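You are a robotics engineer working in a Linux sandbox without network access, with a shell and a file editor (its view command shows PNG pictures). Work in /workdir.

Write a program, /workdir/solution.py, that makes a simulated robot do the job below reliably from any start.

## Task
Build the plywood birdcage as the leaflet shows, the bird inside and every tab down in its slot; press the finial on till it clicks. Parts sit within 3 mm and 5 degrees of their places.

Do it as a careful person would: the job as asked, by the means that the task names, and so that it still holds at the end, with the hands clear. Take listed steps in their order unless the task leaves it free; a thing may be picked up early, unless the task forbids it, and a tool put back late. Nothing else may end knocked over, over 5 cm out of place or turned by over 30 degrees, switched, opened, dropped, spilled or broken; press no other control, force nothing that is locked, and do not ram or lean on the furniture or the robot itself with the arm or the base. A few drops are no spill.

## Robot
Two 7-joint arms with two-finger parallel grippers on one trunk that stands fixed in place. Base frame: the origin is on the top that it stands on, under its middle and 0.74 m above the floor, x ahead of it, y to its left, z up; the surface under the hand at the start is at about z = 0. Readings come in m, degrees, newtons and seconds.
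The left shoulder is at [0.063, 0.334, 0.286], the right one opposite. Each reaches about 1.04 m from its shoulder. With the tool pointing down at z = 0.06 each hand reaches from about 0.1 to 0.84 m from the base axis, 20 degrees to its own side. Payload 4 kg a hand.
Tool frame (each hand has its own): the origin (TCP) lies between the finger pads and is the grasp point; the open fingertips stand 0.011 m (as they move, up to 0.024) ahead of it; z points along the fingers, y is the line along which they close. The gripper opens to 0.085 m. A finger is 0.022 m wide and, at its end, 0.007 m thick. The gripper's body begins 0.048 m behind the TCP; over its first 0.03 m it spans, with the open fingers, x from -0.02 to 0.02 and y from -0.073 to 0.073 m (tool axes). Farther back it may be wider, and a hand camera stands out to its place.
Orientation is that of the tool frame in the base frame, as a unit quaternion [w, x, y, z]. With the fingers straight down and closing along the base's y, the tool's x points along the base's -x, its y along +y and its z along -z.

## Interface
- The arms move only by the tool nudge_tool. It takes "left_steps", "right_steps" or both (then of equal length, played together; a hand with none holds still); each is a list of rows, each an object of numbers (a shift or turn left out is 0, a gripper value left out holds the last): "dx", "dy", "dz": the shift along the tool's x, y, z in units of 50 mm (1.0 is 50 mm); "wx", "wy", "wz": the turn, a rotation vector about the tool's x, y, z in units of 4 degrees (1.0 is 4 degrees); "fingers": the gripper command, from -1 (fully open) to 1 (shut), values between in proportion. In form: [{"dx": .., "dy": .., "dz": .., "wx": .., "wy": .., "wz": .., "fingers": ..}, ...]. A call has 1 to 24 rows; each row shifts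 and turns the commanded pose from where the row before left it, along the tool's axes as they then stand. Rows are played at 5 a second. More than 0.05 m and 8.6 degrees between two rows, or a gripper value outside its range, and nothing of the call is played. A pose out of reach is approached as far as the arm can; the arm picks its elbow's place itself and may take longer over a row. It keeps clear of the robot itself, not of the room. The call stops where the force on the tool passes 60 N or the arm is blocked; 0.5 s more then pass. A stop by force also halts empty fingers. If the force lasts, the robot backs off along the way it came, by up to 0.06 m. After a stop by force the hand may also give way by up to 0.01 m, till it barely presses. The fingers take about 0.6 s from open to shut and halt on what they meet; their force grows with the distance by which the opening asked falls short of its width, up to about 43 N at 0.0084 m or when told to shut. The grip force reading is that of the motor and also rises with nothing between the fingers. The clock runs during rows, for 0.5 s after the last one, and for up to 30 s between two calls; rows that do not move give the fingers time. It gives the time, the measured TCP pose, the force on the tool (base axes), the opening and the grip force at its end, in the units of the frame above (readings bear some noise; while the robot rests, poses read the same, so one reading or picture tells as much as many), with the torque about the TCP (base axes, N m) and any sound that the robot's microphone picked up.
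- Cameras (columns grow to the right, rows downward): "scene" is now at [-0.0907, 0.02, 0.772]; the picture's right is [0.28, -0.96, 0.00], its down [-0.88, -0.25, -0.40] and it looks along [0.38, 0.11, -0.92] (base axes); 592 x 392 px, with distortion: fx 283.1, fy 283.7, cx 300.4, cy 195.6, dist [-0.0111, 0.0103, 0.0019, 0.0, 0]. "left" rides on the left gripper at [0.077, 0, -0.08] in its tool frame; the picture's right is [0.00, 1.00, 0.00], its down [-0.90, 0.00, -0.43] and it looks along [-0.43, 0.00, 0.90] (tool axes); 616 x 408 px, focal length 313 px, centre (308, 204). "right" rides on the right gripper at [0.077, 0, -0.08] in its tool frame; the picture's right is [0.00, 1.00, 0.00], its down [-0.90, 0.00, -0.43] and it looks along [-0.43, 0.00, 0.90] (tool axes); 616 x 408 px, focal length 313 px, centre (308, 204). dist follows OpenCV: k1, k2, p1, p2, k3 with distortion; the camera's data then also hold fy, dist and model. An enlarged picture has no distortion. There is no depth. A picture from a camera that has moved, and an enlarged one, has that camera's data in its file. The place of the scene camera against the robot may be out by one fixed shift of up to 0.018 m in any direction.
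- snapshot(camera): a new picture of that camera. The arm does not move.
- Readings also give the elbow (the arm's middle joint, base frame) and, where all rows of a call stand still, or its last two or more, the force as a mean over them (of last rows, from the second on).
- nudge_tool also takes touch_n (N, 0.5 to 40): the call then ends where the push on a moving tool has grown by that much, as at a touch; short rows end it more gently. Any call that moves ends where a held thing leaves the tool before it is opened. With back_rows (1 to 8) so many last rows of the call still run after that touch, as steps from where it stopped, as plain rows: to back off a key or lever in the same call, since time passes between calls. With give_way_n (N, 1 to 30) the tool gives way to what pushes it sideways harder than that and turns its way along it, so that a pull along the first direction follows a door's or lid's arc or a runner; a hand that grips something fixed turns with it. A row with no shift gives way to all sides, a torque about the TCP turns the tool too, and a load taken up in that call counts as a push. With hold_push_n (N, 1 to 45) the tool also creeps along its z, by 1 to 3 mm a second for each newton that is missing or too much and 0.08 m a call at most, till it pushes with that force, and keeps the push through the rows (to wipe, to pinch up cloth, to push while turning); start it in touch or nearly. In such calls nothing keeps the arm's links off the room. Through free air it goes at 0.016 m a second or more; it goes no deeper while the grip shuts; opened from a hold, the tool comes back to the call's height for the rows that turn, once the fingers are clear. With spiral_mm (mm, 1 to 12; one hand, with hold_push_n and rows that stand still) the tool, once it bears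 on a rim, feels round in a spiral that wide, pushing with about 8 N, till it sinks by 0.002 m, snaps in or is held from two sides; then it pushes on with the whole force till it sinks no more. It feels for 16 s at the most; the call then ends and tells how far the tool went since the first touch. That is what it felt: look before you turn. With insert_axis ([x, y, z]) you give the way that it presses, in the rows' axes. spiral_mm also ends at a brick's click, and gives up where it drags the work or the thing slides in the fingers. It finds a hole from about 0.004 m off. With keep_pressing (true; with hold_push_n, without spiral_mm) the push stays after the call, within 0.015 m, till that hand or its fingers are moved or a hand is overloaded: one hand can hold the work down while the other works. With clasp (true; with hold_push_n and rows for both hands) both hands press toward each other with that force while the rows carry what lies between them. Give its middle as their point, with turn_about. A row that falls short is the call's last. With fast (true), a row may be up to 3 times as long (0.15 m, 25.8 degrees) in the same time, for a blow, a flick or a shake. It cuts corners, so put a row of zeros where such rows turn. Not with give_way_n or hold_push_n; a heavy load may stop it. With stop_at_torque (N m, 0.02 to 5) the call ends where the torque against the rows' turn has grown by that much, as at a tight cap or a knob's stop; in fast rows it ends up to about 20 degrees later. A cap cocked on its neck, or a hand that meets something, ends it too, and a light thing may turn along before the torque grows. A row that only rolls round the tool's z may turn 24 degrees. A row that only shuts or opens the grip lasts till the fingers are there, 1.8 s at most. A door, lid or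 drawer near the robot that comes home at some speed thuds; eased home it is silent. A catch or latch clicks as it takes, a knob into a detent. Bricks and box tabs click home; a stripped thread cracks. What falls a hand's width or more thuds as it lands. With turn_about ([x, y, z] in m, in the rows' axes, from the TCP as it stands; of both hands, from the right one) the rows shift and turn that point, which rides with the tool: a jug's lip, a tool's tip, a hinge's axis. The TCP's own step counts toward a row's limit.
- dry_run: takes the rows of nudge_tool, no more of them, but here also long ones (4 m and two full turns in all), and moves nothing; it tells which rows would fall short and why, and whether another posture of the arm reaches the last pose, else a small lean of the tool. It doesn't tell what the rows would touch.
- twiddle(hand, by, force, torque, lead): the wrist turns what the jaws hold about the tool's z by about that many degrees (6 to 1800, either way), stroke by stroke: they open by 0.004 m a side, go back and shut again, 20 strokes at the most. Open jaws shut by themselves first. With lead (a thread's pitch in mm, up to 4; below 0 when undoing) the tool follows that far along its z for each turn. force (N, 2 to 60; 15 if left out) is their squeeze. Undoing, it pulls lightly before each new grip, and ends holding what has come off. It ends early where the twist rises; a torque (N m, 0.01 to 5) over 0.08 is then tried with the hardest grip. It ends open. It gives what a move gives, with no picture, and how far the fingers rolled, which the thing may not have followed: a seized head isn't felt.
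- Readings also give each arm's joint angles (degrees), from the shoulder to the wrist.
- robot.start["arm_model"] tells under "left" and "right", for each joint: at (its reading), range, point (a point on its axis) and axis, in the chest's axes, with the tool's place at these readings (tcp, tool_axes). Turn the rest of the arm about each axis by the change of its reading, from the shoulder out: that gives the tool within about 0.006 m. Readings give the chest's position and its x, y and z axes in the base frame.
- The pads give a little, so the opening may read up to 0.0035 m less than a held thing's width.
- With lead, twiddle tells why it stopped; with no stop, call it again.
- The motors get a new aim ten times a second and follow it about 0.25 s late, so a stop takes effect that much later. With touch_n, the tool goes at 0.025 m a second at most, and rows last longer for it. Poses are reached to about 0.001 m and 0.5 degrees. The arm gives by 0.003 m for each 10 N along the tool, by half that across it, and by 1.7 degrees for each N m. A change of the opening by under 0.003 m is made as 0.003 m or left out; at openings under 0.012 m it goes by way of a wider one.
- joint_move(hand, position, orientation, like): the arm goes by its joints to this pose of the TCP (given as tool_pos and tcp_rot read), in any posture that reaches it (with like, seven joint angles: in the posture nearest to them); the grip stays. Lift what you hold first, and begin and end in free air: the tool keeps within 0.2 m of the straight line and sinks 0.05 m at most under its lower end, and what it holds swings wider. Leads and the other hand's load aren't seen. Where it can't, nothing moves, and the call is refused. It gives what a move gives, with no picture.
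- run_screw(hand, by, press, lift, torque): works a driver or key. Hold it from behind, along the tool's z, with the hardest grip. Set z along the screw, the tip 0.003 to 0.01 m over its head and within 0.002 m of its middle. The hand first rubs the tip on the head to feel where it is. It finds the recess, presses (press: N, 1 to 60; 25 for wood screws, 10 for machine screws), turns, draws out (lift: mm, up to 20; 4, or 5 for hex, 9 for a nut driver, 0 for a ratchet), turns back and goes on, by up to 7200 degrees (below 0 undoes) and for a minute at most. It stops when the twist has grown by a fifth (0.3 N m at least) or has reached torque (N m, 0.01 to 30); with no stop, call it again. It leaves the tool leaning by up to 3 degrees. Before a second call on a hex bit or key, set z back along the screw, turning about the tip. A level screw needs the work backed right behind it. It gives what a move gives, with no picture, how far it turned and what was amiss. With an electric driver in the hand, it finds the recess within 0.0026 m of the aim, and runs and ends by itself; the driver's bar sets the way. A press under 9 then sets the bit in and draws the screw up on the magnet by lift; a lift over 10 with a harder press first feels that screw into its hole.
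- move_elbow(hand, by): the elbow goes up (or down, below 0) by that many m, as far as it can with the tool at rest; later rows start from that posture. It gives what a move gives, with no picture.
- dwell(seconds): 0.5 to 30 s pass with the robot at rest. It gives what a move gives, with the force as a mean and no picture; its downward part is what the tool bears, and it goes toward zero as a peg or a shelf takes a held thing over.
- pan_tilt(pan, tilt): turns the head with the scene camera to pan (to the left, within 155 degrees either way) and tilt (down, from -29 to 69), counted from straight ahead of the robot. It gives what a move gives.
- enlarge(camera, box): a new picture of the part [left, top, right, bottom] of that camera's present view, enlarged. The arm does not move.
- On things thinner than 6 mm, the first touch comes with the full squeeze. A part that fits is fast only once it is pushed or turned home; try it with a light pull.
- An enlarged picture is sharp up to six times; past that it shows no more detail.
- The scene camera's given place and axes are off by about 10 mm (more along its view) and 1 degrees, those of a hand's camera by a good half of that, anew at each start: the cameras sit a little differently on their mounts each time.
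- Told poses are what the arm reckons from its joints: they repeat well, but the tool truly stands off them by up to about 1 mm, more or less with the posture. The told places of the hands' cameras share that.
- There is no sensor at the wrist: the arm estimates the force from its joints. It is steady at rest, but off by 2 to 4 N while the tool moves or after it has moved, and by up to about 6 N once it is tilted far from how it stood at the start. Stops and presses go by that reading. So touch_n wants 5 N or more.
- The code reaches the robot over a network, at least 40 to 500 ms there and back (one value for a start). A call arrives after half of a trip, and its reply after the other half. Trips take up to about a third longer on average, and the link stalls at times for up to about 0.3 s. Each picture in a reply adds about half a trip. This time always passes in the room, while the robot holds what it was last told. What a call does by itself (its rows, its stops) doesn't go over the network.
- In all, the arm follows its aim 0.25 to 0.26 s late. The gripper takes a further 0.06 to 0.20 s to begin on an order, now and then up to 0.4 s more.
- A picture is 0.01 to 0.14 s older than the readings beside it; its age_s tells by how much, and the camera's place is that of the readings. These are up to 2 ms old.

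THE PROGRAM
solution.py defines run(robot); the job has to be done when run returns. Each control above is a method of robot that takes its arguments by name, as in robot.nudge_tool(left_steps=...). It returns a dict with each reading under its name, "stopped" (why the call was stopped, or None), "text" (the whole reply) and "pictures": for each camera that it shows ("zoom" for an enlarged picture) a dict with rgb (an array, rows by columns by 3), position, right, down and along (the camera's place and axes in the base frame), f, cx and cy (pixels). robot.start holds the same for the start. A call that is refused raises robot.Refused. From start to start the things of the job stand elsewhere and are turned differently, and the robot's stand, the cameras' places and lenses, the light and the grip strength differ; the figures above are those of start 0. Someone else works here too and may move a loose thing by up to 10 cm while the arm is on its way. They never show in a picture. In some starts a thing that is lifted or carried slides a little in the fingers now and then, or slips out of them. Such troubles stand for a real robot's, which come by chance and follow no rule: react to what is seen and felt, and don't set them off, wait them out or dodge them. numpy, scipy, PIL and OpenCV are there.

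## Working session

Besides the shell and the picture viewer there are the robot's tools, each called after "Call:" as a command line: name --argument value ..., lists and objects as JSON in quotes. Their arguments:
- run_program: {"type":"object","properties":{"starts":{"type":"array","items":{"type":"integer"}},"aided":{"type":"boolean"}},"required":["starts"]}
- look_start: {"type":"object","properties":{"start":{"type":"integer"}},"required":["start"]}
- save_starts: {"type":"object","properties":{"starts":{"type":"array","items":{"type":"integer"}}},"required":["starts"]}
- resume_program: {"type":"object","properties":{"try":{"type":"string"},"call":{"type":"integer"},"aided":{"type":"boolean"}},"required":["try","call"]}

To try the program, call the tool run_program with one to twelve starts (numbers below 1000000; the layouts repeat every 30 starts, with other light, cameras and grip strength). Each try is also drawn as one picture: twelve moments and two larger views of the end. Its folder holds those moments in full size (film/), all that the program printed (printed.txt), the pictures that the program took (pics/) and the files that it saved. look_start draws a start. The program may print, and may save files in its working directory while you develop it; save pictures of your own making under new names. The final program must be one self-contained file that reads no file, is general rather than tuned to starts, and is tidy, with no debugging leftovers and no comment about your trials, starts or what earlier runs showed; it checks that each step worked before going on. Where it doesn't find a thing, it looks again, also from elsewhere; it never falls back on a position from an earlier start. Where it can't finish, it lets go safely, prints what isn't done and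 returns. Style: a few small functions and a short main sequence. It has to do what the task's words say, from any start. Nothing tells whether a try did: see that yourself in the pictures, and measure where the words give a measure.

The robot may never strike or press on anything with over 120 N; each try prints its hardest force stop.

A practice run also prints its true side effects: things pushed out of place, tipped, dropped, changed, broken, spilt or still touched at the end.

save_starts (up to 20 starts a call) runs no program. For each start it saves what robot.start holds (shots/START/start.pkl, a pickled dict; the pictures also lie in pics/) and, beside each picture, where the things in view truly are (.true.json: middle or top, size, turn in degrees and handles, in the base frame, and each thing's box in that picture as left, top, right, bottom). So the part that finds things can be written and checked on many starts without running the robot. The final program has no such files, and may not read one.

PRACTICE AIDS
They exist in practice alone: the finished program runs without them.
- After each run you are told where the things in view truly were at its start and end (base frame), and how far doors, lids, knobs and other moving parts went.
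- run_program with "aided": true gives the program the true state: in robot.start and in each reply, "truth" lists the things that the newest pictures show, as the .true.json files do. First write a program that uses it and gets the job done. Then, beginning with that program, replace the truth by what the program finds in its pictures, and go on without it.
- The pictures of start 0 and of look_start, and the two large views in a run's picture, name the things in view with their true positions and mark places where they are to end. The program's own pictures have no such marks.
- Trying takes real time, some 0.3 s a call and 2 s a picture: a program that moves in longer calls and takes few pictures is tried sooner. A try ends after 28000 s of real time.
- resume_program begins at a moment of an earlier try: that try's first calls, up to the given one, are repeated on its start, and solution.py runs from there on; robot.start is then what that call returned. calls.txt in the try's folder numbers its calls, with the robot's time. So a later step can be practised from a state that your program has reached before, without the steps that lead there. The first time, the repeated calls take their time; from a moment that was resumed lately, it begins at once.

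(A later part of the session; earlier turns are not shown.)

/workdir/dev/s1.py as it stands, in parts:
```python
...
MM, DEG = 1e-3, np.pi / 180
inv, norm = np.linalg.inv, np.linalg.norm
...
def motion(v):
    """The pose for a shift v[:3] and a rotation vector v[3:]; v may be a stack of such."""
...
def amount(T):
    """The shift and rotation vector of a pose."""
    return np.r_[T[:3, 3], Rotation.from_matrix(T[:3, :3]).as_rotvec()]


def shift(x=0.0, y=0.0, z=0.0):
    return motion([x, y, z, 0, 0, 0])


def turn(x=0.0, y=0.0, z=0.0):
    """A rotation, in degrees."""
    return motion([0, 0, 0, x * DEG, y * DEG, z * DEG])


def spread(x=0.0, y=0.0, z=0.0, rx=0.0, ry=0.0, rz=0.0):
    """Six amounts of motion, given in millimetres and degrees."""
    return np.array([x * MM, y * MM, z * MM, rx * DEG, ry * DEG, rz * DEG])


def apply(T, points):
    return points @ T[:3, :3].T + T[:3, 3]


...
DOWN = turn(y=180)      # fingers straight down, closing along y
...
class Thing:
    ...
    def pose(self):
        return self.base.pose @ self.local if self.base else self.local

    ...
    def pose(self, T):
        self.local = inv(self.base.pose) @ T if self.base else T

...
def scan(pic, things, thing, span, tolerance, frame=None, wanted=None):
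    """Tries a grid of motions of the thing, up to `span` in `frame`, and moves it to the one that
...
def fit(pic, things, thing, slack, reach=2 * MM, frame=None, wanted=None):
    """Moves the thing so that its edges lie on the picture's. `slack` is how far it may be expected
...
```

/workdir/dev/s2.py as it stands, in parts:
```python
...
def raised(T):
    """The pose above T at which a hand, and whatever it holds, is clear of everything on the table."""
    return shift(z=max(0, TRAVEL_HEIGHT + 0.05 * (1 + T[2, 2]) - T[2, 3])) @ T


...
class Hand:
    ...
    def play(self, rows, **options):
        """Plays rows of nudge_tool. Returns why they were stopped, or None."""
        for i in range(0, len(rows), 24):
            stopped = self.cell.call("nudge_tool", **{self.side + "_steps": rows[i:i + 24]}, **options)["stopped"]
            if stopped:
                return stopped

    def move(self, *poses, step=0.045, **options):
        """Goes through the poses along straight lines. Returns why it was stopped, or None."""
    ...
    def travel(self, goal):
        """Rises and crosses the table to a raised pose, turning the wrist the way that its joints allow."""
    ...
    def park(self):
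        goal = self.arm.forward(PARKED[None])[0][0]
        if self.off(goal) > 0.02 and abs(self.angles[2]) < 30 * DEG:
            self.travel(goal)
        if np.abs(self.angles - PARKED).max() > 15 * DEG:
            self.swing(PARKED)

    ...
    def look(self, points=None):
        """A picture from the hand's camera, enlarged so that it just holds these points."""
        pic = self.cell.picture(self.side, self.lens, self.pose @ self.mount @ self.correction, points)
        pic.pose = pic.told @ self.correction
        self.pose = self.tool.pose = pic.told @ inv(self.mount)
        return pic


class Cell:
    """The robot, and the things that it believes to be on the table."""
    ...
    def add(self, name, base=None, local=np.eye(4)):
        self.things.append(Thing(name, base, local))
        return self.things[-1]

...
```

View /workdir/pics/a.png

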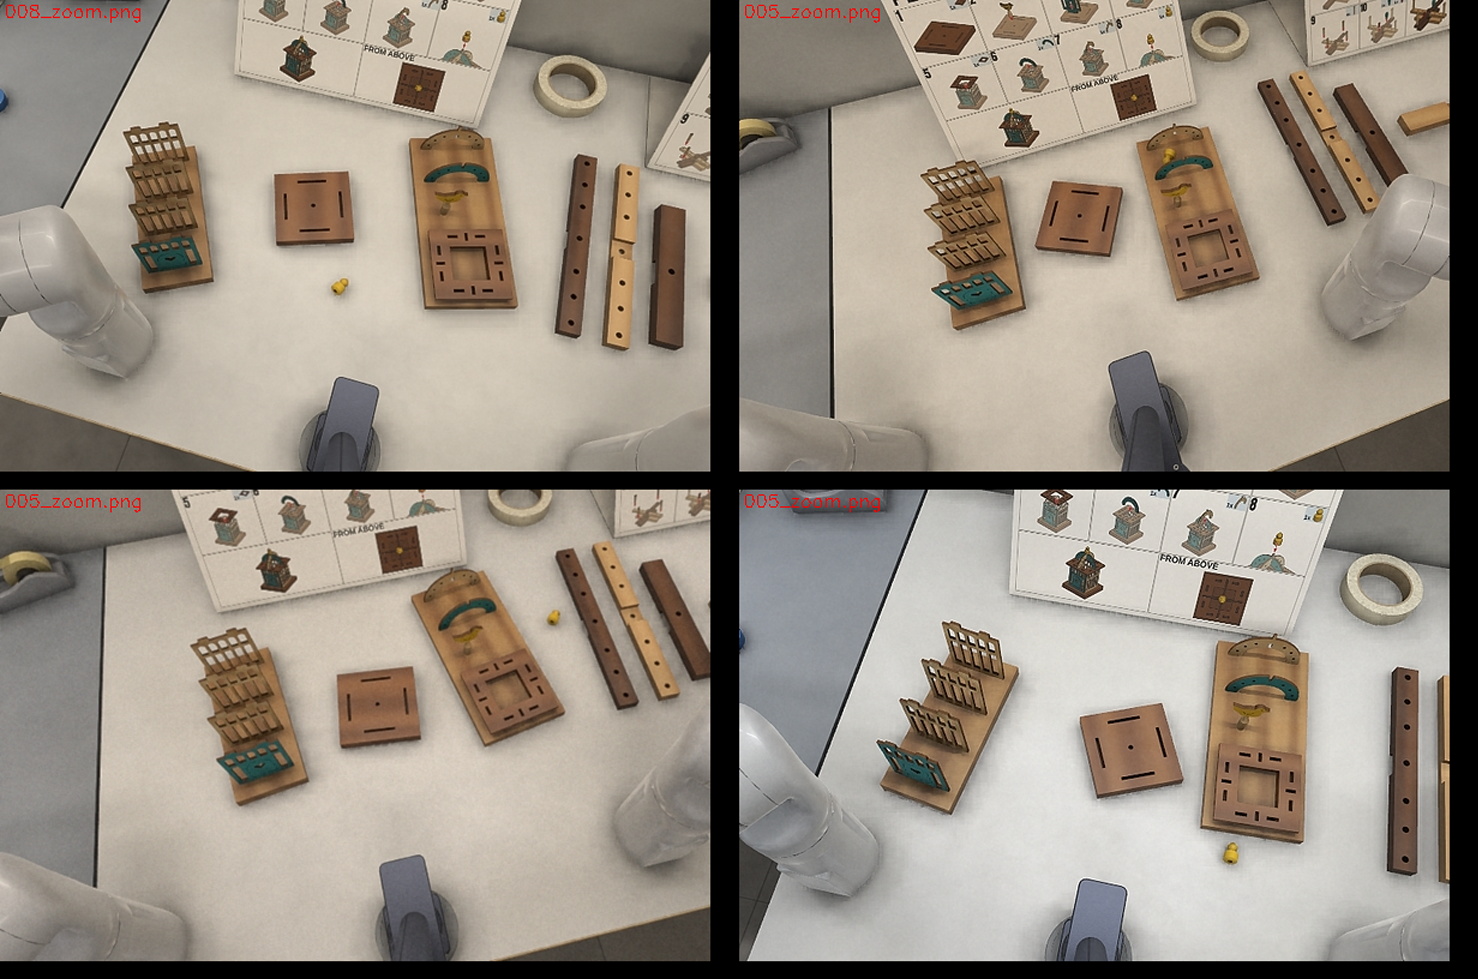

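```bash
cd /workdir; cat > dev/ex2.py <<'E'


def run(robot):
    import sys, pickle; sys.stdout=open('log.txt','w',buffering=1)
    np.set_printoptions(precision=2,suppress=True,linewidth=200)
    cell=Cell(robot)
    for h in cell.hands: h.park()
    h=cell.hands[1]; h.correction=motion(spread(4.38,-0.57,-13.3,-0.7,0.2,0.58))
    pl=cell.add('plinth',None,shift(.333,.126)@turn(z=-162))
    G=shift(.333,.14,0.12)@turn(z=180)@DOWN
    h.travel(raised(G)); h.move(G); h.play([{}])
    out=[]; cmd=np.zeros(6); first=None
    for name,row,n in(('0',{},1),('x',dict(dx=0.2/50),7),('y',dict(dy=0.2/50),7),('wz',dict(wz=0.1/4),6),('z',dict(dz=2/50),7),('-y',dict(dy=-0.2/50),5)):
        for k in range(n):
            h.play([row,{}]); R=h.pose.copy(); J=cell.reply['right_joint angles']
            cmd+=[row.get(a,0)*s for a,s in zip(('dx','dy','dz','wx','wy','wz'),(50,50,50,4,4,4))]
            pic=h.look(apply(pl.pose,pl.shape.point*1.1))
            if first is None: scan(pic,cell.things,pl,spread(10,10,0,0,0,3),2*MM)
            for _ in range(2): q=fit(pic,cell.things,pl,spread(5,5,5,2,2,2))
            V=inv(pl.pose)@pic.pose@inv(h.mount@h.correction)
            if first is None: first=(R,h.pose.copy(),V)
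            f=lambda A,B:amount(inv(A)@B)/spread(1,1,1,1,1,1)
            print(name,'cmd',cmd[[0,1,2,5]],'read',f(first[0],R),'cam',f(first[1],h.pose),'seen',f(first[2],V),J)
E
cat dev/s1.py dev/s2.py dev/ex2.py > solution.py
```

```text
(no output)
```

Call:
run_program --starts '[0]' --aided true

```text
start 0: the program ran to its end; ended at 68 s after 74 calls; force stops 0; side effects: none; picture: runs/013_start0/film.png
truly, at the start (base frame, m): cage plinth middle [0.333, 0.126, 0.009], turned -162.0 degrees; cage door middle [0.18, 0.29, 0.06], turned -63.0 degrees; cage side middle [0.234, 0.316, 0.06], turned -63.0 degrees; cage side middle [0.287, 0.343, 0.06], turned -63.0 degrees; cage side middle [0.341, 0.37, 0.06], turned -63.0 degrees; yellow bird middle [0.377, -0.066, 0.04], turned -74.0 degrees; roof frame middle [0.298, -0.116, 0.025], turned -74.0 degrees; slotted arch middle [0.437, -0.076, 0.035], turned -74.0 degrees; spiked arch middle [0.495, -0.059, 0.04], turned -74.0 degrees; yellow finial middle [0.223, 0.053, 0.008], turned 25.0 degrees; parts board middle [0.377, -0.093, 0.011], turned -74.0 degrees; slotted stand middle [0.261, 0.33, 0.009], turned -63.0 degrees; birdcage leaflet middle [0.647, 0.117, 0.133], turned -90.0 degrees; dark arm middle [0.388, -0.268, 0.008], turned 0.0 degrees; button tin middle [0.383, 0.7, 0.008], turned -110.0 degrees; tape dispenser middle [0.678, 0.63, 0.036], turned -76.0 degrees
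truly, at the end (base frame, m): cage plinth middle [0.333, 0.126, 0.009], turned -162.0 degrees; cage door middle [0.18, 0.29, 0.06], turned -63.0 degrees; cage side middle [0.234, 0.316, 0.06], turned -63.0 degrees; cage side middle [0.287, 0.343, 0.06], turned -63.0 degrees; cage side middle [0.341, 0.37, 0.06], turned -63.0 degrees; yellow bird middle [0.377, -0.066, 0.04], turned -74.0 degrees; roof frame middle [0.298, -0.116, 0.025], turned -74.0 degrees; slotted arch middle [0.437, -0.076, 0.035], turned -74.0 degrees; spiked arch middle [0.495, -0.059, 0.04], turned -74.0 degrees; yellow finial middle [0.223, 0.053, 0.008], turned 25.0 degrees; slotted stand middle [0.261, 0.33, 0.009], turned -63.0 degrees; parts board middle [0.377, -0.093, 0.011], turned -74.0 degrees; birdcage leaflet middle [0.647, 0.117, 0.133], turned -90.0 degrees; ribbon reel middle [0.268, 0.7, 0.008], turned -75.0 degrees; button tin middle [0.383, 0.7, 0.008], turned -110.0 degrees; dark arm middle [0.388, -0.268, 0.008], turned 0.0 degrees
truly, parts that move: pink mailer right inner wall turns from 90 (shut) to 0 (open) degrees: 0 at the start, 0 to 0 on the way, 0 at the end; pink mailer right wall top turns from 90 (shut) to 0 (open) degrees: -0 at the start, -0 to -0 on the way, -0 at the end
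```

```bash
cd /workdir; cat runs/013_start0/log.txt | tr -s ' '
```

```text
0 cmd [0. 0. 0. 0.] read [ 0. 0. 0. 0. 0. -0.] cam [ 0. 0. -0. 0. 0. -0.] seen [-0. -0. 0. 0. -0. -0.] [46.7, 44.3, -23.7, 80.5, 19.1, 59.1, -74.1]
x cmd [0.2 0. 0. 0. ] read [ 0. 0. 0. 0. 0. -0.] cam [ 0. 0. -0. 0. 0. -0.] seen [ 0.03 0.03 0.01 0.02 -0.01 0.01] [46.7, 44.3, -23.7, 80.5, 19.1, 59.1, -74.1]
x cmd [0.4 0. 0. 0. ] read [ 0. 0. 0. 0. 0. -0.] cam [-0. 0. -0. -0. -0. 0.] seen [ 0.02 0.02 0.01 0.01 -0. 0.01] [46.7, 44.3, -23.7, 80.5, 19.1, 59.1, -74.1]
x cmd [0.6 0. 0. 0. ] read [ 1.2 0.5 0.2 0. 0. -0. ] cam [ 1.31 0.81 0.11 -0.02 0.01 0.01] seen [ 1.25 0.65 0.05 -0.02 -0.01 -0. ] [46.5, 44.3, -23.7, 80.5, 19.1, 59.1, -73.9]
x cmd [0.8 0. 0. 0. ] read [ 1.2 0.4 0.2 0. 0. -0. ] cam [ 1.32 0.81 0.12 -0.02 0.01 0.01] seen [ 1.21 0.66 0.03 -0.02 0. -0.01] [46.5, 44.3, -23.7, 80.5, 19.1, 59.1, -73.9]
x cmd [1. 0. 0. 0.] read [ 1.2 0.5 0.2 0. 0. -0. ] cam [ 1.32 0.81 0.12 -0.02 0.01 0.01] seen [ 1.26 0.69 0.04 -0. -0. 0. ] [46.5, 44.3, -23.7, 80.5, 19.1, 59.1, -73.9]
x cmd [1.2 0. 0. 0. ] read [ 1.2 0.5 0.2 0. 0. -0. ] cam [ 1.32 0.81 0.12 -0.02 0.01 0.01] seen [ 1.24 0.65 0.04 -0.02 -0.01 0. ] [46.5, 44.3, -23.7, 80.5, 19.1, 59.1, -73.9]
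x cmd [1.4 0. 0. 0. ] read [ 1.2 0.4 0.2 0. 0. -0. ] cam [ 1.32 0.81 0.12 -0.02 0.01 0.01] seen [ 1.22 0.66 0.02 -0.02 0. -0.01] [46.5, 44.3, -23.7, 80.5, 19.1, 59.1, -73.9]
y cmd [1.4 0.2 0. 0. ] read [ 1.2 0.5 0.2 0. 0. -0. ] cam [ 1.32 0.81 0.12 -0.02 0.01 0.01] seen [ 1.22 0.65 0.03 -0.02 0.01 -0. ] [46.5, 44.3, -23.7, 80.5, 19.1, 59.1, -73.9]
y cmd [1.4 0.4 0. 0. ] read [ 1.2 0.5 0.2 0. 0. -0. ] cam [ 1.32 0.81 0.12 -0.02 0.01 0.01] seen [ 1.24 0.66 0.04 -0.02 -0. -0. ] [46.5, 44.3, -23.7, 80.5, 19.1, 59.1, -73.9]
y cmd [1.4 0.6 0. 0. ] read [ 1.2 0.4 0.2 0. 0. -0. ] cam [ 1.32 0.81 0.12 -0.02 0.01 0.01] seen [ 1.22 0.65 0.03 -0.02 0. -0.01] [46.5, 44.3, -23.7, 80.5, 19.1, 59.1, -73.9]
y cmd [1.4 0.8 0. 0. ] read [ 1.2 0.5 0.2 0. 0. -0. ] cam [ 1.32 0.81 0.12 -0.02 0.01 0.01] seen [ 1.25 0.7 0.02 0. -0. 0. ] [46.5, 44.3, -23.7, 80.5, 19.1, 59.1, -73.9]
y cmd [1.4 1. 0. 0. ] read [ 1.6 1.7 -0.2 0. 0. -0. ] cam [ 1.81 1.82 0.02 -0.01 0.01 0. ] seen [ 1.54 1.65 -0.01 0.01 0.02 0. ] [46.4, 44.2, -23.7, 80.7, 19.0, 59.0, -73.9]
y cmd [1.4 1.2 0. 0. ] read [ 1.6 1.7 -0.1 0. 0. -0. ] cam [ 1.7 1.83 0.11 -0.02 0. 0. ] seen [ 1.52 1.62 0.12 -0.02 0. -0.01] [46.4, 44.2, -23.7, 80.7, 19.1, 59.0, -73.9]
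y cmd [1.4 1.4 0. 0. ] read [ 1.6 1.7 -0.1 0. 0. -0. ] cam [ 1.71 1.82 0.11 -0.02 0.01 0. ] seen [ 1.54 1.65 0.1 -0. -0. -0. ] [46.4, 44.2, -23.7, 80.7, 19.1, 59.0, -73.9]
wz cmd [1.4 1.4 0. 0.1] read [ 1.6 1.7 -0.1 0. 0. -0. ] cam [ 1.71 1.82 0.11 -0.02 0.01 0. ] seen [ 1.5 1.62 0.1 -0.02 0.01 -0.01] [46.4, 44.2, -23.7, 80.7, 19.1, 59.0, -73.9]
wz cmd [1.4 1.4 0. 0.2] read [ 1.6 1.7 -0.1 0. 0. -0. ] cam [ 1.71 1.82 0.11 -0.02 0.01 0. ] seen [ 1.52 1.6 0.1 -0.02 -0. -0.01] [46.4, 44.2, -23.7, 80.7, 19.1, 59.0, -73.9]
wz cmd [1.4 1.4 0. 0.3] read [ 1.6 1.7 -0.1 0. 0. -0. ] cam [ 1.71 1.82 0.11 -0.02 0.01 0. ] seen [ 1.5 1.6 0.1 -0.02 0.01 -0.01] [46.4, 44.2, -23.7, 80.7, 19.0, 59.0, -73.9]
wz cmd [1.4 1.4 0. 0.4] read [ 1.6 1.7 -0.1 0. 0. 0.57] cam [ 1.63 1.65 0.04 -0.01 0.02 0.5 ] seen [1.51 1.65 0.04 0. 0.01 0.51] [46.5, 44.2, -23.5, 80.7, 18.9, 59.0, -74.3]
wz cmd [1.4 1.4 0. 0.5] read [1.6 1.7 0. 0. 0. 0.57] cam [ 1.62 1.67 0.03 -0.01 0.02 0.5 ] seen [ 1.53 1.68 0.12 -0. -0.01 0.5 ] [46.5, 44.2, -23.5, 80.7, 18.9, 59.0, -74.3]
wz cmd [1.4 1.4 0. 0.6] read [ 1.6 1.7 -0.1 0. 0. 0.57] cam [ 1.62 1.66 0.03 -0.01 0.02 0.5 ] seen [ 1.53 1.66 0.09 0.01 -0. 0.51] [46.5, 44.2, -23.5, 80.7, 18.9, 59.0, -74.3]
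z cmd [1.4 1.4 2. 0.6] read [1.3 1.7 2.3 0. 0. 0.57] cam [ 1.58 1.88 2.19 -0.04 -0.01 0.51] seen [ 1.49 1.73 2.28 -0.02 -0.01 0.5 ] [46.5, 44.4, -23.4, 80.8, 19.0, 58.8, -74.3]
z cmd [1.4 1.4 4. 0.6] read [1.4 1.6 4.3 0. 0. 0.57] cam [ 1.79 1.76 4.29 -0.03 -0.01 0.51] seen [ 1.47 1.73 4.26 -0.03 0. 0.5 ] [46.6, 44.5, -23.4, 80.9, 19.0, 58.5, -74.4]
z cmd [1.4 1.4 6. 0.6] read [1.3 1.7 6.3 0. 0. 0.57] cam [ 1.81 1.53 6.11 -0.01 0. 0.52] seen [ 1.51 1.7 6.2 -0.03 -0.01 0.5 ] [46.6, 44.7, -23.3, 81.1, 19.1, 58.2, -74.4]
z cmd [1.4 1.4 8. 0.6] read [1.5 1.8 8.3 0. 0. 0.57] cam [ 1.91 1.77 8.01 -0.04 0. 0.51] seen [ 1.5 1.69 8.21 -0.02 -0.01 0.5 ] [46.6, 44.8, -23.2, 81.2, 19.1, 58.0, -74.4]
z cmd [ 1.4 1.4 10. 0.6] read [ 1.4 1.7 10.3 0. 0. 0.57] cam [ 1.83 1.62 10.23 -0.02 0.02 0.51] seen [ 1.47 1.7 10.15 -0.01 0.02 0.5 ] [46.7, 44.9, -23.2, 81.3, 19.2, 57.7, -74.5]
z cmd [ 1.4 1.4 12. 0.6] read [ 1.7 1.3 12.5 0. 0. 0.57] cam [ 2.21 1.22 12.21 -0.02 0. 0.51] seen [ 1.62 1.33 12.32 -0.01 -0. 0.5 ] [46.7, 45.1, -23.1, 81.3, 19.3, 57.4, -74.5]
z cmd [ 1.4 1.4 14. 0.6] read [ 1.5 1.3 14.5 0. 0. 0.57] cam [ 1.92 1.51 14.22 -0.02 0.01 0.52] seen [ 1.6 1.44 14.27 0.02 0.01 0.5 ] [46.7, 45.3, -23.0, 81.4, 19.3, 57.2, -74.6]
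-y cmd [ 1.4 1.2 14. 0.6] read [ 1.6 1.3 14.3 0. 0. 0.57] cam [ 1.93 1.4 14.13 -0.01 0.02 0.52] seen [ 1.62 1.29 14.26 -0.02 0.01 0.5 ] [46.7, 45.3, -23.0, 81.4, 19.3, 57.2, -74.6]
-y cmd [ 1.4 1. 14. 0.6] read [ 1.6 1.3 14.4 0. 0. 0.57] cam [ 1.93 1.4 14.13 -0.01 0.02 0.52] seen [ 1.62 1.3 14.27 -0.02 0.01 0.5 ] [46.7, 45.3, -23.0, 81.4, 19.3, 57.2, -74.6]
-y cmd [ 1.4 0.8 14. 0.6] read [ 1.6 1.3 14.4 0. 0. 0.57] cam [ 1.93 1.4 14.13 -0.01 0.02 0.52] seen [ 1.63 1.29 14.26 -0.02 0.01 0.5 ] [46.7, 45.3, -23.0, 81.4, 19.3, 57.2, -74.6]
-y cmd [ 1.4 0.6 14. 0.6] read [ 1.6 1.3 14.4 0. 0. 0.57] cam [ 1.93 1.4 14.13 -0.01 0.02 0.52] seen [ 1.64 1.29 14.26 -0.02 0.01 0.5 ] [46.7, 45.3, -23.0, 81.4, 19.3, 57.2, -74.6]
-y cmd [ 1.4 0.4 14. 0.6] read [ 1.6 1.3 14.4 0. 0. 0.57] cam [ 1.93 1.4 14.13 -0.01 0.02 0.52] seen [ 1.64 1.32 14.27 -0.01 0. 0.5 ] [46.7, 45.3, -23.0, 81.4, 19.3, 57.2, -74.6]
```

```bash
cd /workdir; cat > dev/ex2.py <<'E'


def run(robot):
    import sys, pickle; sys.stdout=open('log.txt','w',buffering=1)
    cell=Cell(robot)
    for h in cell.hands: h.park()
    h=cell.hands[1]; out=[]
    G=shift(.25,-.05,0.18)@turn(z=150)@DOWN
    h.travel(raised(G)); h.move(G); h.play([{}])
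    C=G.copy(); rng=np.random.default_rng(0)
    def do(name,v,n=1):
        nonlocal C
        v=np.array(v,float); row=dict(zip(("dx","dy","dz","wx","wy","wz"),np.r_[v[:3]/50,v[3:]/4].tolist()))
        for k in range(n):
            h.play([row]); C=C@motion(spread(*v)); out.append((name,C.copy(),h.pose.copy(),h.angles))
    do('x',[.2,0,0,0,0,0],25); do('y',[0,.2,0,0,0,0],25); do('-x',[-.2,0,0,0,0,0],15); do('z',[0,0,.2,0,0,0],15)
    do('wz',[0,0,0,0,0,.1],15); do('-wz',[0,0,0,0,0,-.1],10); do('wx',[0,0,0,.1,0,0],12)
    for k in range(25): do('rand',np.r_[rng.normal(0,2.5,3),0,0,0])
    for k in range(15): do('randw',np.r_[0,0,0,rng.normal(0,1,3)])
    pickle.dump(out,open('q.pkl','wb'))
E
cat dev/s1.py dev/s2.py dev/ex2.py > solution.py
```

```text
(no output)
```

Call:
run_program --starts '[0]'

```text
start 0: the program ran to its end; ended at 151 s after 164 calls; force stops 0; side effects: none; picture: runs/014_start0/film.png
truly, at the start (base frame, m): cage plinth middle [0.333, 0.126, 0.009], turned -162.0 degrees; cage door middle [0.18, 0.29, 0.06], turned -63.0 degrees; cage side middle [0.234, 0.316, 0.06], turned -63.0 degrees; cage side middle [0.287, 0.343, 0.06], turned -63.0 degrees; cage side middle [0.341, 0.37, 0.06], turned -63.0 degrees; yellow bird middle [0.377, -0.066, 0.04], turned -74.0 degrees; roof frame middle [0.298, -0.116, 0.025], turned -74.0 degrees; slotted arch middle [0.437, -0.076, 0.035], turned -74.0 degrees; spiked arch middle [0.495, -0.059, 0.04], turned -74.0 degrees; yellow finial middle [0.223, 0.053, 0.008], turned 25.0 degrees; parts board middle [0.377, -0.093, 0.011], turned -74.0 degrees; slotted stand middle [0.261, 0.33, 0.009], turned -63.0 degrees; birdcage leaflet middle [0.647, 0.117, 0.133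], turned -90.0 degrees; dark arm middle [0.388, -0.268, 0.008], turned 0.0 degrees; button tin middle [0.383, 0.7, 0.008], turned -110.0 degrees; tape dispenser middle [0.678, 0.63, 0.036], turned -76.0 degrees
truly, at the end (base frame, m): cage plinth middle [0.333, 0.126, 0.009], turned -162.0 degrees; cage door middle [0.18, 0.29, 0.06], turned -63.0 degrees; cage side middle [0.234, 0.316, 0.06], turned -63.0 degrees; cage side middle [0.287, 0.343, 0.06], turned -63.0 degrees; cage side middle [0.341, 0.37, 0.06], turned -63.0 degrees; yellow bird middle [0.377, -0.066, 0.04], turned -74.0 degrees; roof frame middle [0.298, -0.116, 0.025], turned -74.0 degrees; spiked arch middle [0.495, -0.059, 0.04], turned -74.0 degrees; yellow finial middle [0.223, 0.053, 0.008], turned 25.0 degrees; parts board middle [0.377, -0.093, 0.011], turned -74.0 degrees; dark arm middle [0.388, -0.268, 0.008], turned 0.0 degrees; pale arm middle [0.388, -0.333, 0.008], turned 0.0 degrees; ribbon reel middle [0.268, 0.7, 0.008], turned -75.0 degrees; button tin middle [0.383, 0.7, 0.008], turned -110.0 degrees; cross foot middle [0.368, -0.398, 0.01], turned 0.0 degrees; slotted stand middle [0.261, 0.33, 0.009], turned -63.0 degrees
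truly, parts that move: pink mailer right inner wall turns from 90 (shut) to 0 (open) degrees: 0 at the start, 0 to 0 on the way, 0 at the end
```

```bash
cd /workdir; cat > dev/t3.py <<'E'
import pickle,sys
exec(open('dev/s1.py').read())
np.set_printoptions(precision=2,suppress=True,linewidth=200)
out=pickle.load(open(sys.argv[1],'rb')); last=None; C0=out[0][1]
f=lambda T:np.r_[T[:3,3]*1000-[250,-50,180],amount(T@inv(C0))[3:]/DEG]
for n,C,P,J in out:
    if last is None or norm(f(P)-f(last))>0.25 or n.startswith('rand'): print(n,'cmd',f(C),'got',f(P),'err',f(P)-f(C))
    last=P
E
python3 dev/t3.py runs/014_start0/q.pkl | tr -s ' '
```

```text
x cmd [ 0.17 -0.1 0. 0. -0. -0. ] got [-0.3 0. 0.8 0.05 -0.25 0.09] err [-0.47 0.1 0.8 0.05 -0.25 0.09]
x cmd [ 0.35 -0.2 0. 0. -0. -0. ] got [ 0.7 0.1 0.8 0.08 -0.14 0.09] err [ 0.35 0.3 0.8 0.08 -0.14 0.09]
x cmd [ 0.52 -0.3 0. 0. -0. -0. ] got [ 1.1 -0.6 0.8 0.08 -0.14 0.09] err [ 0.58 -0.3 0.8 0.08 -0.14 0.09]
x cmd [ 1.39 -0.8 0. 0. -0. -0. ] got [ 1.9 -0.3 0.7 0.05 -0.25 0.09] err [ 0.51 0.5 0.7 0.05 -0.25 0.09]
x cmd [ 1.73 -1. 0. 0. -0. -0. ] got [ 2.2 -1.7 0.8 0.08 -0.14 0.09] err [ 0.47 -0.7 0.8 0.08 -0.14 0.09]
x cmd [ 2.6 -1.5 0. 0. -0. -0. ] got [ 3.3 -1. 0.7 0.05 -0.25 0.09] err [ 0.7 0.5 0.7 0.05 -0.25 0.09]
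x cmd [ 2.94 -1.7 0. 0. -0. -0. ] got [ 3.5 -2.3 0.8 0.08 -0.14 0.09] err [ 0.56 -0.6 0.8 0.08 -0.14 0.09]
x cmd [ 3.81 -2.2 0. 0. -0. -0. ] got [ 4.5 -1.8 0.7 0.05 -0.25 0.09] err [ 0.69 0.4 0.7 0.05 -0.25 0.09]
x cmd [ 4.16 -2.4 0. 0. -0. -0. ] got [ 4.4 -2.9 0.7 0.08 -0.14 0.09] err [ 0.24 -0.5 0.7 0.08 -0.14 0.09]
y cmd [ 3.83 -3.37 0. 0. -0. -0. ] got [ 3.5 -3. 0.3 0.05 -0.25 0.09] err [-0.33 0.37 0.3 0.05 -0.25 0.09]
y cmd [ 3.63 -3.71 0. 0. -0. -0. ] got [ 4. -4. 0.6 0.05 -0.25 0.09] err [ 0.37 -0.29 0.6 0.05 -0.25 0.09]
y cmd [ 3.13 -4.58 0. 0. -0. -0. ] got [ 3. -4.3 0.6 0.05 -0.25 0.09] err [-0.13 0.28 0.6 0.05 -0.25 0.09]
y cmd [ 2.93 -4.92 0. 0. -0. -0. ] got [ 3.3 -5.2 0.6 0.05 -0.25 0.09] err [ 0.37 -0.28 0.6 0.05 -0.25 0.09]
y cmd [ 2.43 -5.79 0. 0. -0. -0. ] got [ 2.3 -5.3 0.5 0.08 -0.14 0.09] err [-0.13 0.49 0.5 0.08 -0.14 0.09]
y cmd [ 2.23 -6.14 0. 0. -0. -0. ] got [ 2.6 -6.3 0.5 0.05 -0.25 0.09] err [ 0.37 -0.16 0.5 0.05 -0.25 0.09]
-x cmd [ 1.66 -6.73 0. 0. -0. -0. ] got [ 1.4 -6.6 0.4 0.05 -0.25 0.09] err [-0.26 0.13 0.4 0.05 -0.25 0.09]
-x cmd [ 0.62 -6.13 0. 0. -0. -0. ] got [ 1. -5.8 0.5 0.05 -0.25 0.09] err [ 0.38 0.33 0.5 0.05 -0.25 0.09]
-x cmd [ 0.27 -5.93 0. 0. -0. -0. ] got [ 0.3 -6. 0.6 0.05 -0.25 0.09] err [ 0.03 -0.07 0.6 0.05 -0.25 0.09]
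-x cmd [-0.59 -5.43 0. 0. -0. -0. ] got [ 0.1 -5.1 0.3 0.05 -0.25 0.09] err [ 0.69 0.33 0.3 0.05 -0.25 0.09]
z cmd [-0.77 -5.33 -0.8 0. -0. -0. ] got [-0.8 -5.1 -0.2 0.05 -0.25 0.09] err [-0.03 0.23 0.6 0.05 -0.25 0.09]
z cmd [-0.77 -5.33 -1.4 0. -0. -0. ] got [-0.4 -5.2 -1.2 0.05 -0.25 0.09] err [ 0.37 0.13 0.2 0.05 -0.25 0.09]
z cmd [-0.77 -5.33 -2.4 0. -0. -0. ] got [-0.4 -5.3 -2. 0.05 -0.25 0.09] err [ 0.37 0.03 0.4 0.05 -0.25 0.09]
wz cmd [-0.77 -5.33 -3. -0. 0. -0.4 ] got [-0.5 -5.3 -1.9 0.05 -0.25 -0.49] err [ 0.27 0.03 1.1 0.05 -0.25 -0.09]
wz cmd [-0.77 -5.33 -3. -0. 0. -0.9 ] got [-0.5 -5.2 -2. 0.08 -0.14 -0.85] err [ 0.27 0.13 1. 0.08 -0.14 0.05]
wz cmd [-0.77 -5.33 -3. -0. 0. -1.4 ] got [-0.4 -5.2 -2. 0.19 -0.17 -1.43] err [ 0.37 0.13 1. 0.19 -0.17 -0.03]
-wz cmd [-0.77 -5.33 -3. -0. 0. -1.1 ] got [-0.4 -5.3 -2. 0.05 -0.25 -0.85] err [ 0.37 0.03 1. 0.05 -0.25 0.25]
-wz cmd [-0.77 -5.33 -3. -0. 0. -0.6 ] got [-0.4 -5.3 -2. 0.05 -0.25 -0.38] err [ 0.37 0.03 1. 0.05 -0.25 0.22]
wx cmd [-0.77 -5.33 -3. 0.35 -0.2 -0.5 ] got [-0.4 -5.1 -2.2 0.69 -0.54 -0.38] err [ 0.37 0.23 0.8 0.34 -0.34 0.12]
wx cmd [-0.77 -5.33 -3. 0.43 -0.25 -0.5 ] got [-0.7 -5.4 -2.4 0.6 -0.4 -0.38] err [ 0.07 -0.07 0.6 0.17 -0.15 0.12]
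wx cmd [-0.77 -5.33 -3. 0.78 -0.45 -0.5 ] got [-0.9 -5.5 -3. 0.91 -0.6 -0.38] err [-0.13 -0.17 0. 0.13 -0.15 0.12]
rand cmd [-0.31 -5.18 -4.59 1.04 -0.6 -0.5 ] got [ 0.3 -5.2 -3.8 0.91 -0.6 -0.38] err [ 0.61 -0.02 0.79 -0.13 0.01 0.12]
rand cmd [ 0.6 -4.14 -5.47 1.04 -0.6 -0.5 ] got [ 0.8 -3.9 -4.9 0.91 -0.6 -0.38] err [ 0.2 0.24 0.57 -0.13 0.01 0.12]
rand cmd [ 2.19 -7.87 -3.76 1.04 -0.6 -0.5 ] got [ 2.8 -7.8 -3.5 0.91 -0.6 -0.38] err [ 0.61 0.07 0.26 -0.13 0.01 0.12]
rand cmd [ 0.26 -4.92 -3.83 1.04 -0.6 -0.5 ] got [ 0.6 -4.7 -3.3 0.91 -0.6 -0.38] err [ 0.34 0.22 0.53 -0.13 0.01 0.12]
rand cmd [-4.51 -1.55 -0.71 1.04 -0.6 -0.5 ] got [-4.3 -1.2 -0.1 0.88 -0.71 -0.38] err [ 0.21 0.35 0.61 -0.16 -0.11 0.12]
rand cmd [-5.4 0.54 0.11 1.04 -0.6 -0.5 ] got [-4.7 0.7 0.9 0.91 -0.6 -0.38] err [ 0.7 0.16 0.79 -0.13 0.01 0.12]
rand cmd [-5.84 -2.24 0.38 1.04 -0.6 -0.5 ] got [-5.8 -2.5 0.4 0.91 -0.6 -0.38] err [ 0.04 -0.26 0.02 -0.13 0.01 0.12]
rand cmd [-2.04 -2.52 -0.46 1.04 -0.6 -0.5 ] got [-2. -2.4 -0.4 0.91 -0.6 -0.38] err [ 0.04 0.12 0.06 -0.13 0.01 0.12]
rand cmd [-0.24 -3.9 1.39 1.04 -0.6 -0.5 ] got [-0.3 -4. 2. 0.91 -0.6 -0.38] err [-0.06 -0.1 0.61 -0.13 0.01 0.12]
rand cmd [-1.64 -1.74 0.86 1.04 -0.6 -0.5 ] got [-0.8 -1.8 1.4 0.91 -0.6 -0.38] err [ 0.84 -0.06 0.54 -0.13 0.01 0.12]
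rand cmd [-3.55 -0.02 1.27 1.04 -0.6 -0.5 ] got [-3.2 -0.6 1.3 0.91 -0.6 -0.38] err [ 0.35 -0.58 0.03 -0.13 0.01 0.12]
rand cmd [-2.65 -1.15 0.37 1.04 -0.6 -0.5 ] got [-1.9 -1.4 1.6 0.91 -0.6 -0.38] err [ 0.75 -0.25 1.23 -0.13 0.01 0.12]
rand cmd [-3.87 -0. -1.58 1.04 -0.6 -0.5 ] got [-3.5 0.1 -1.3 0.91 -0.6 -0.38] err [ 0.37 0.1 0.28 -0.13 0.01 0.12]
rand cmd [ 0.98 0.88 -5.3 1.04 -0.6 -0.5 ] got [ 1.2 0.8 -5.1 1.29 -0.94 -0.49] err [ 0.22 -0.08 0.2 0.25 -0.33 0.01]
rand cmd [ 2.9 -2.5 -6. 1.04 -0.6 -0.5 ] got [ 3.1 -2.6 -5. 1.21 -0.8 -0.49] err [ 0.2 -0.1 1. 0.17 -0.19 0.01]
rand cmd [ 0.42 -5.15 -10.98 1.04 -0.6 -0.5 ] got [ 0.6 -5.9 -10.2 1.21 -0.8 -0.38] err [ 0.18 -0.75 0.78 0.17 -0.19 0.12]
rand cmd [ 2.65 -10.25 -11.94 1.04 -0.6 -0.5 ] got [ 2.6 -10.6 -11.8 1.21 -0.8 -0.38] err [-0.05 -0.35 0.14 0.17 -0.19 0.12]
rand cmd [ 0.07 -8.68 -13.58 1.04 -0.6 -0.5 ] got [ 0.3 -8.9 -13.8 1.21 -0.8 -0.38] err [ 0.23 -0.22 -0.22 0.17 -0.19 0.12]
rand cmd [ -3.2 -7.88 -14.67 1.04 -0.6 -0.5 ] got [ -3.3 -8. -14.5 1.21 -0.8 -0.38] err [-0.1 -0.12 0.17 0.17 -0.19 0.12]
rand cmd [ -0.21 -6.24 -12.96 1.04 -0.6 -0.5 ] got [ 0.4 -6. -11.9 1.21 -0.8 -0.49] err [ 0.61 0.24 1.06 0.17 -0.19 0.01]
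rand cmd [ 0.38 -3.09 -17.24 1.04 -0.6 -0.5 ] got [ 1.2 -3.2 -16.7 1.21 -0.8 -0.38] err [ 0.82 -0.11 0.54 0.17 -0.19 0.12]
rand cmd [ -1.12 -3.18 -16.61 1.04 -0.6 -0.5 ] got [ 0. -3.5 -16.2 1.1 -0.77 -0.38] err [ 1.12 -0.32 0.41 0.06 -0.16 0.12]
rand cmd [ 0.64 -8. -18.27 1.04 -0.6 -0.5 ] got [ 1.4 -8.2 -17.3 1.1 -0.77 -0.49] err [ 0.76 -0.2 0.97 0.06 -0.16 0.01]
rand cmd [ -4.16 -5.29 -19.98 1.04 -0.6 -0.5 ] got [ -3.2 -5.4 -19.8 1.1 -0.77 -0.38] err [ 0.96 -0.11 0.18 0.06 -0.16 0.12]
rand cmd [ -1.16 -5.15 -24.5 1.04 -0.6 -0.5 ] got [ -0.6 -5.5 -24.3 1.24 -0.69 -0.38] err [ 0.56 -0.35 0.2 0.2 -0.08 0.12]
randw cmd [ -1.16 -5.15 -24.5 0.23 0.64 -1.43] got [ -0.3 -5.5 -24.2 0.26 0.52 -1.32] err [ 0.86 -0.35 0.3 0.02 -0.12 0.1 ]
randw cmd [ -1.16 -5.15 -24.5 -0.75 -1.11 -1.61] got [ 0. -5.6 -23.6 -0.27 -1.47 -1.58] err [ 1.16 -0.45 0.9 0.47 -0.36 0.04]
randw cmd [ -1.16 -5.15 -24.5 -1.11 -0.45 -0.53] got [ -1.1 -5.6 -24.5 -0.96 -0.93 -0.49] err [ 0.06 -0.45 -0. 0.15 -0.48 0.04]
randw cmd [ -1.16 -5.15 -24.5 -2.53 -0.36 -1.12] got [ -1.1 -5.7 -24.3 -2.21 -0.71 -0.99] err [ 0.06 -0.55 0.2 0.32 -0.36 0.13]
randw cmd [ -1.16 -5.15 -24.5 -1.02 -0.4 -2.8 ] got [ -0.7 -5.9 -24.4 -1.07 -0.9 -2.88] err [ 0.46 -0.75 0.1 -0.05 -0.5 -0.08]
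randw cmd [ -1.16 -5.15 -24.5 -2.09 -1.59 -2.36] got [ -0.1 -5.2 -24. -1.72 -1.56 -2.3 ] err [ 1.06 -0.05 0.5 0.37 0.04 0.06]
randw cmd [ -1.16 -5.15 -24.5 -2.84 -1.44 -3.41] got [ -0.5 -4.9 -23.9 -2.87 -1.84 -3.35] err [ 0.66 0.25 0.6 -0.03 -0.4 0.05]
randw cmd [ -1.16 -5.15 -24.5 -2.41 -1. -2.07] got [ -0.5 -5.1 -24. -2.39 -1.38 -2.3 ] err [ 0.66 0.05 0.5 0.02 -0.38 -0.23]
randw cmd [ -1.16 -5.15 -24.5 -3.86 -0.73 -3.08] got [ -0.2 -5.5 -24. -3.52 -1.19 -2.77] err [ 0.96 -0.35 0.5 0.34 -0.47 0.31]
randw cmd [ -1.16 -5.15 -24.5 -3.43 0.25 -3.98] got [ -0.5 -5.9 -24.5 -3.37 -0.17 -4.22] err [ 0.66 -0.75 -0. 0.06 -0.41 -0.24]
randw cmd [ -1.16 -5.15 -24.5 -4.14 1.51 -4.64] got [ -0.5 -5.1 -24.2 -3.71 1.23 -4.58] err [ 0.66 0.05 0.3 0.43 -0.28 0.06]
randw cmd [ -1.16 -5.15 -24.5 -6.24 2.41 -4.06] got [ -0.1 -5.7 -23.8 -6.02 2.33 -4.11] err [ 1.06 -0.55 0.7 0.22 -0.08 -0.05]
randw cmd [ -1.16 -5.15 -24.5 -6.11 2.4 -4.26] got [ -0.4 -5.7 -23.8 -6.05 2.22 -4. ] err [ 0.76 -0.55 0.7 0.06 -0.19 0.27]
randw cmd [ -1.16 -5.15 -24.5 -5.15 2.6 -5.72] got [ -0.7 -5.7 -24.1 -5. 2.17 -5.81] err [ 0.46 -0.55 0.4 0.15 -0.43 -0.09]
randw cmd [ -1.16 -5.15 -24.5 -5.03 1.45 -6.84] got [ -0.7 -5.8 -23.9 -4.65 1.25 -6.97] err [ 0.46 -0.65 0.6 0.38 -0.2 -0.14]
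```

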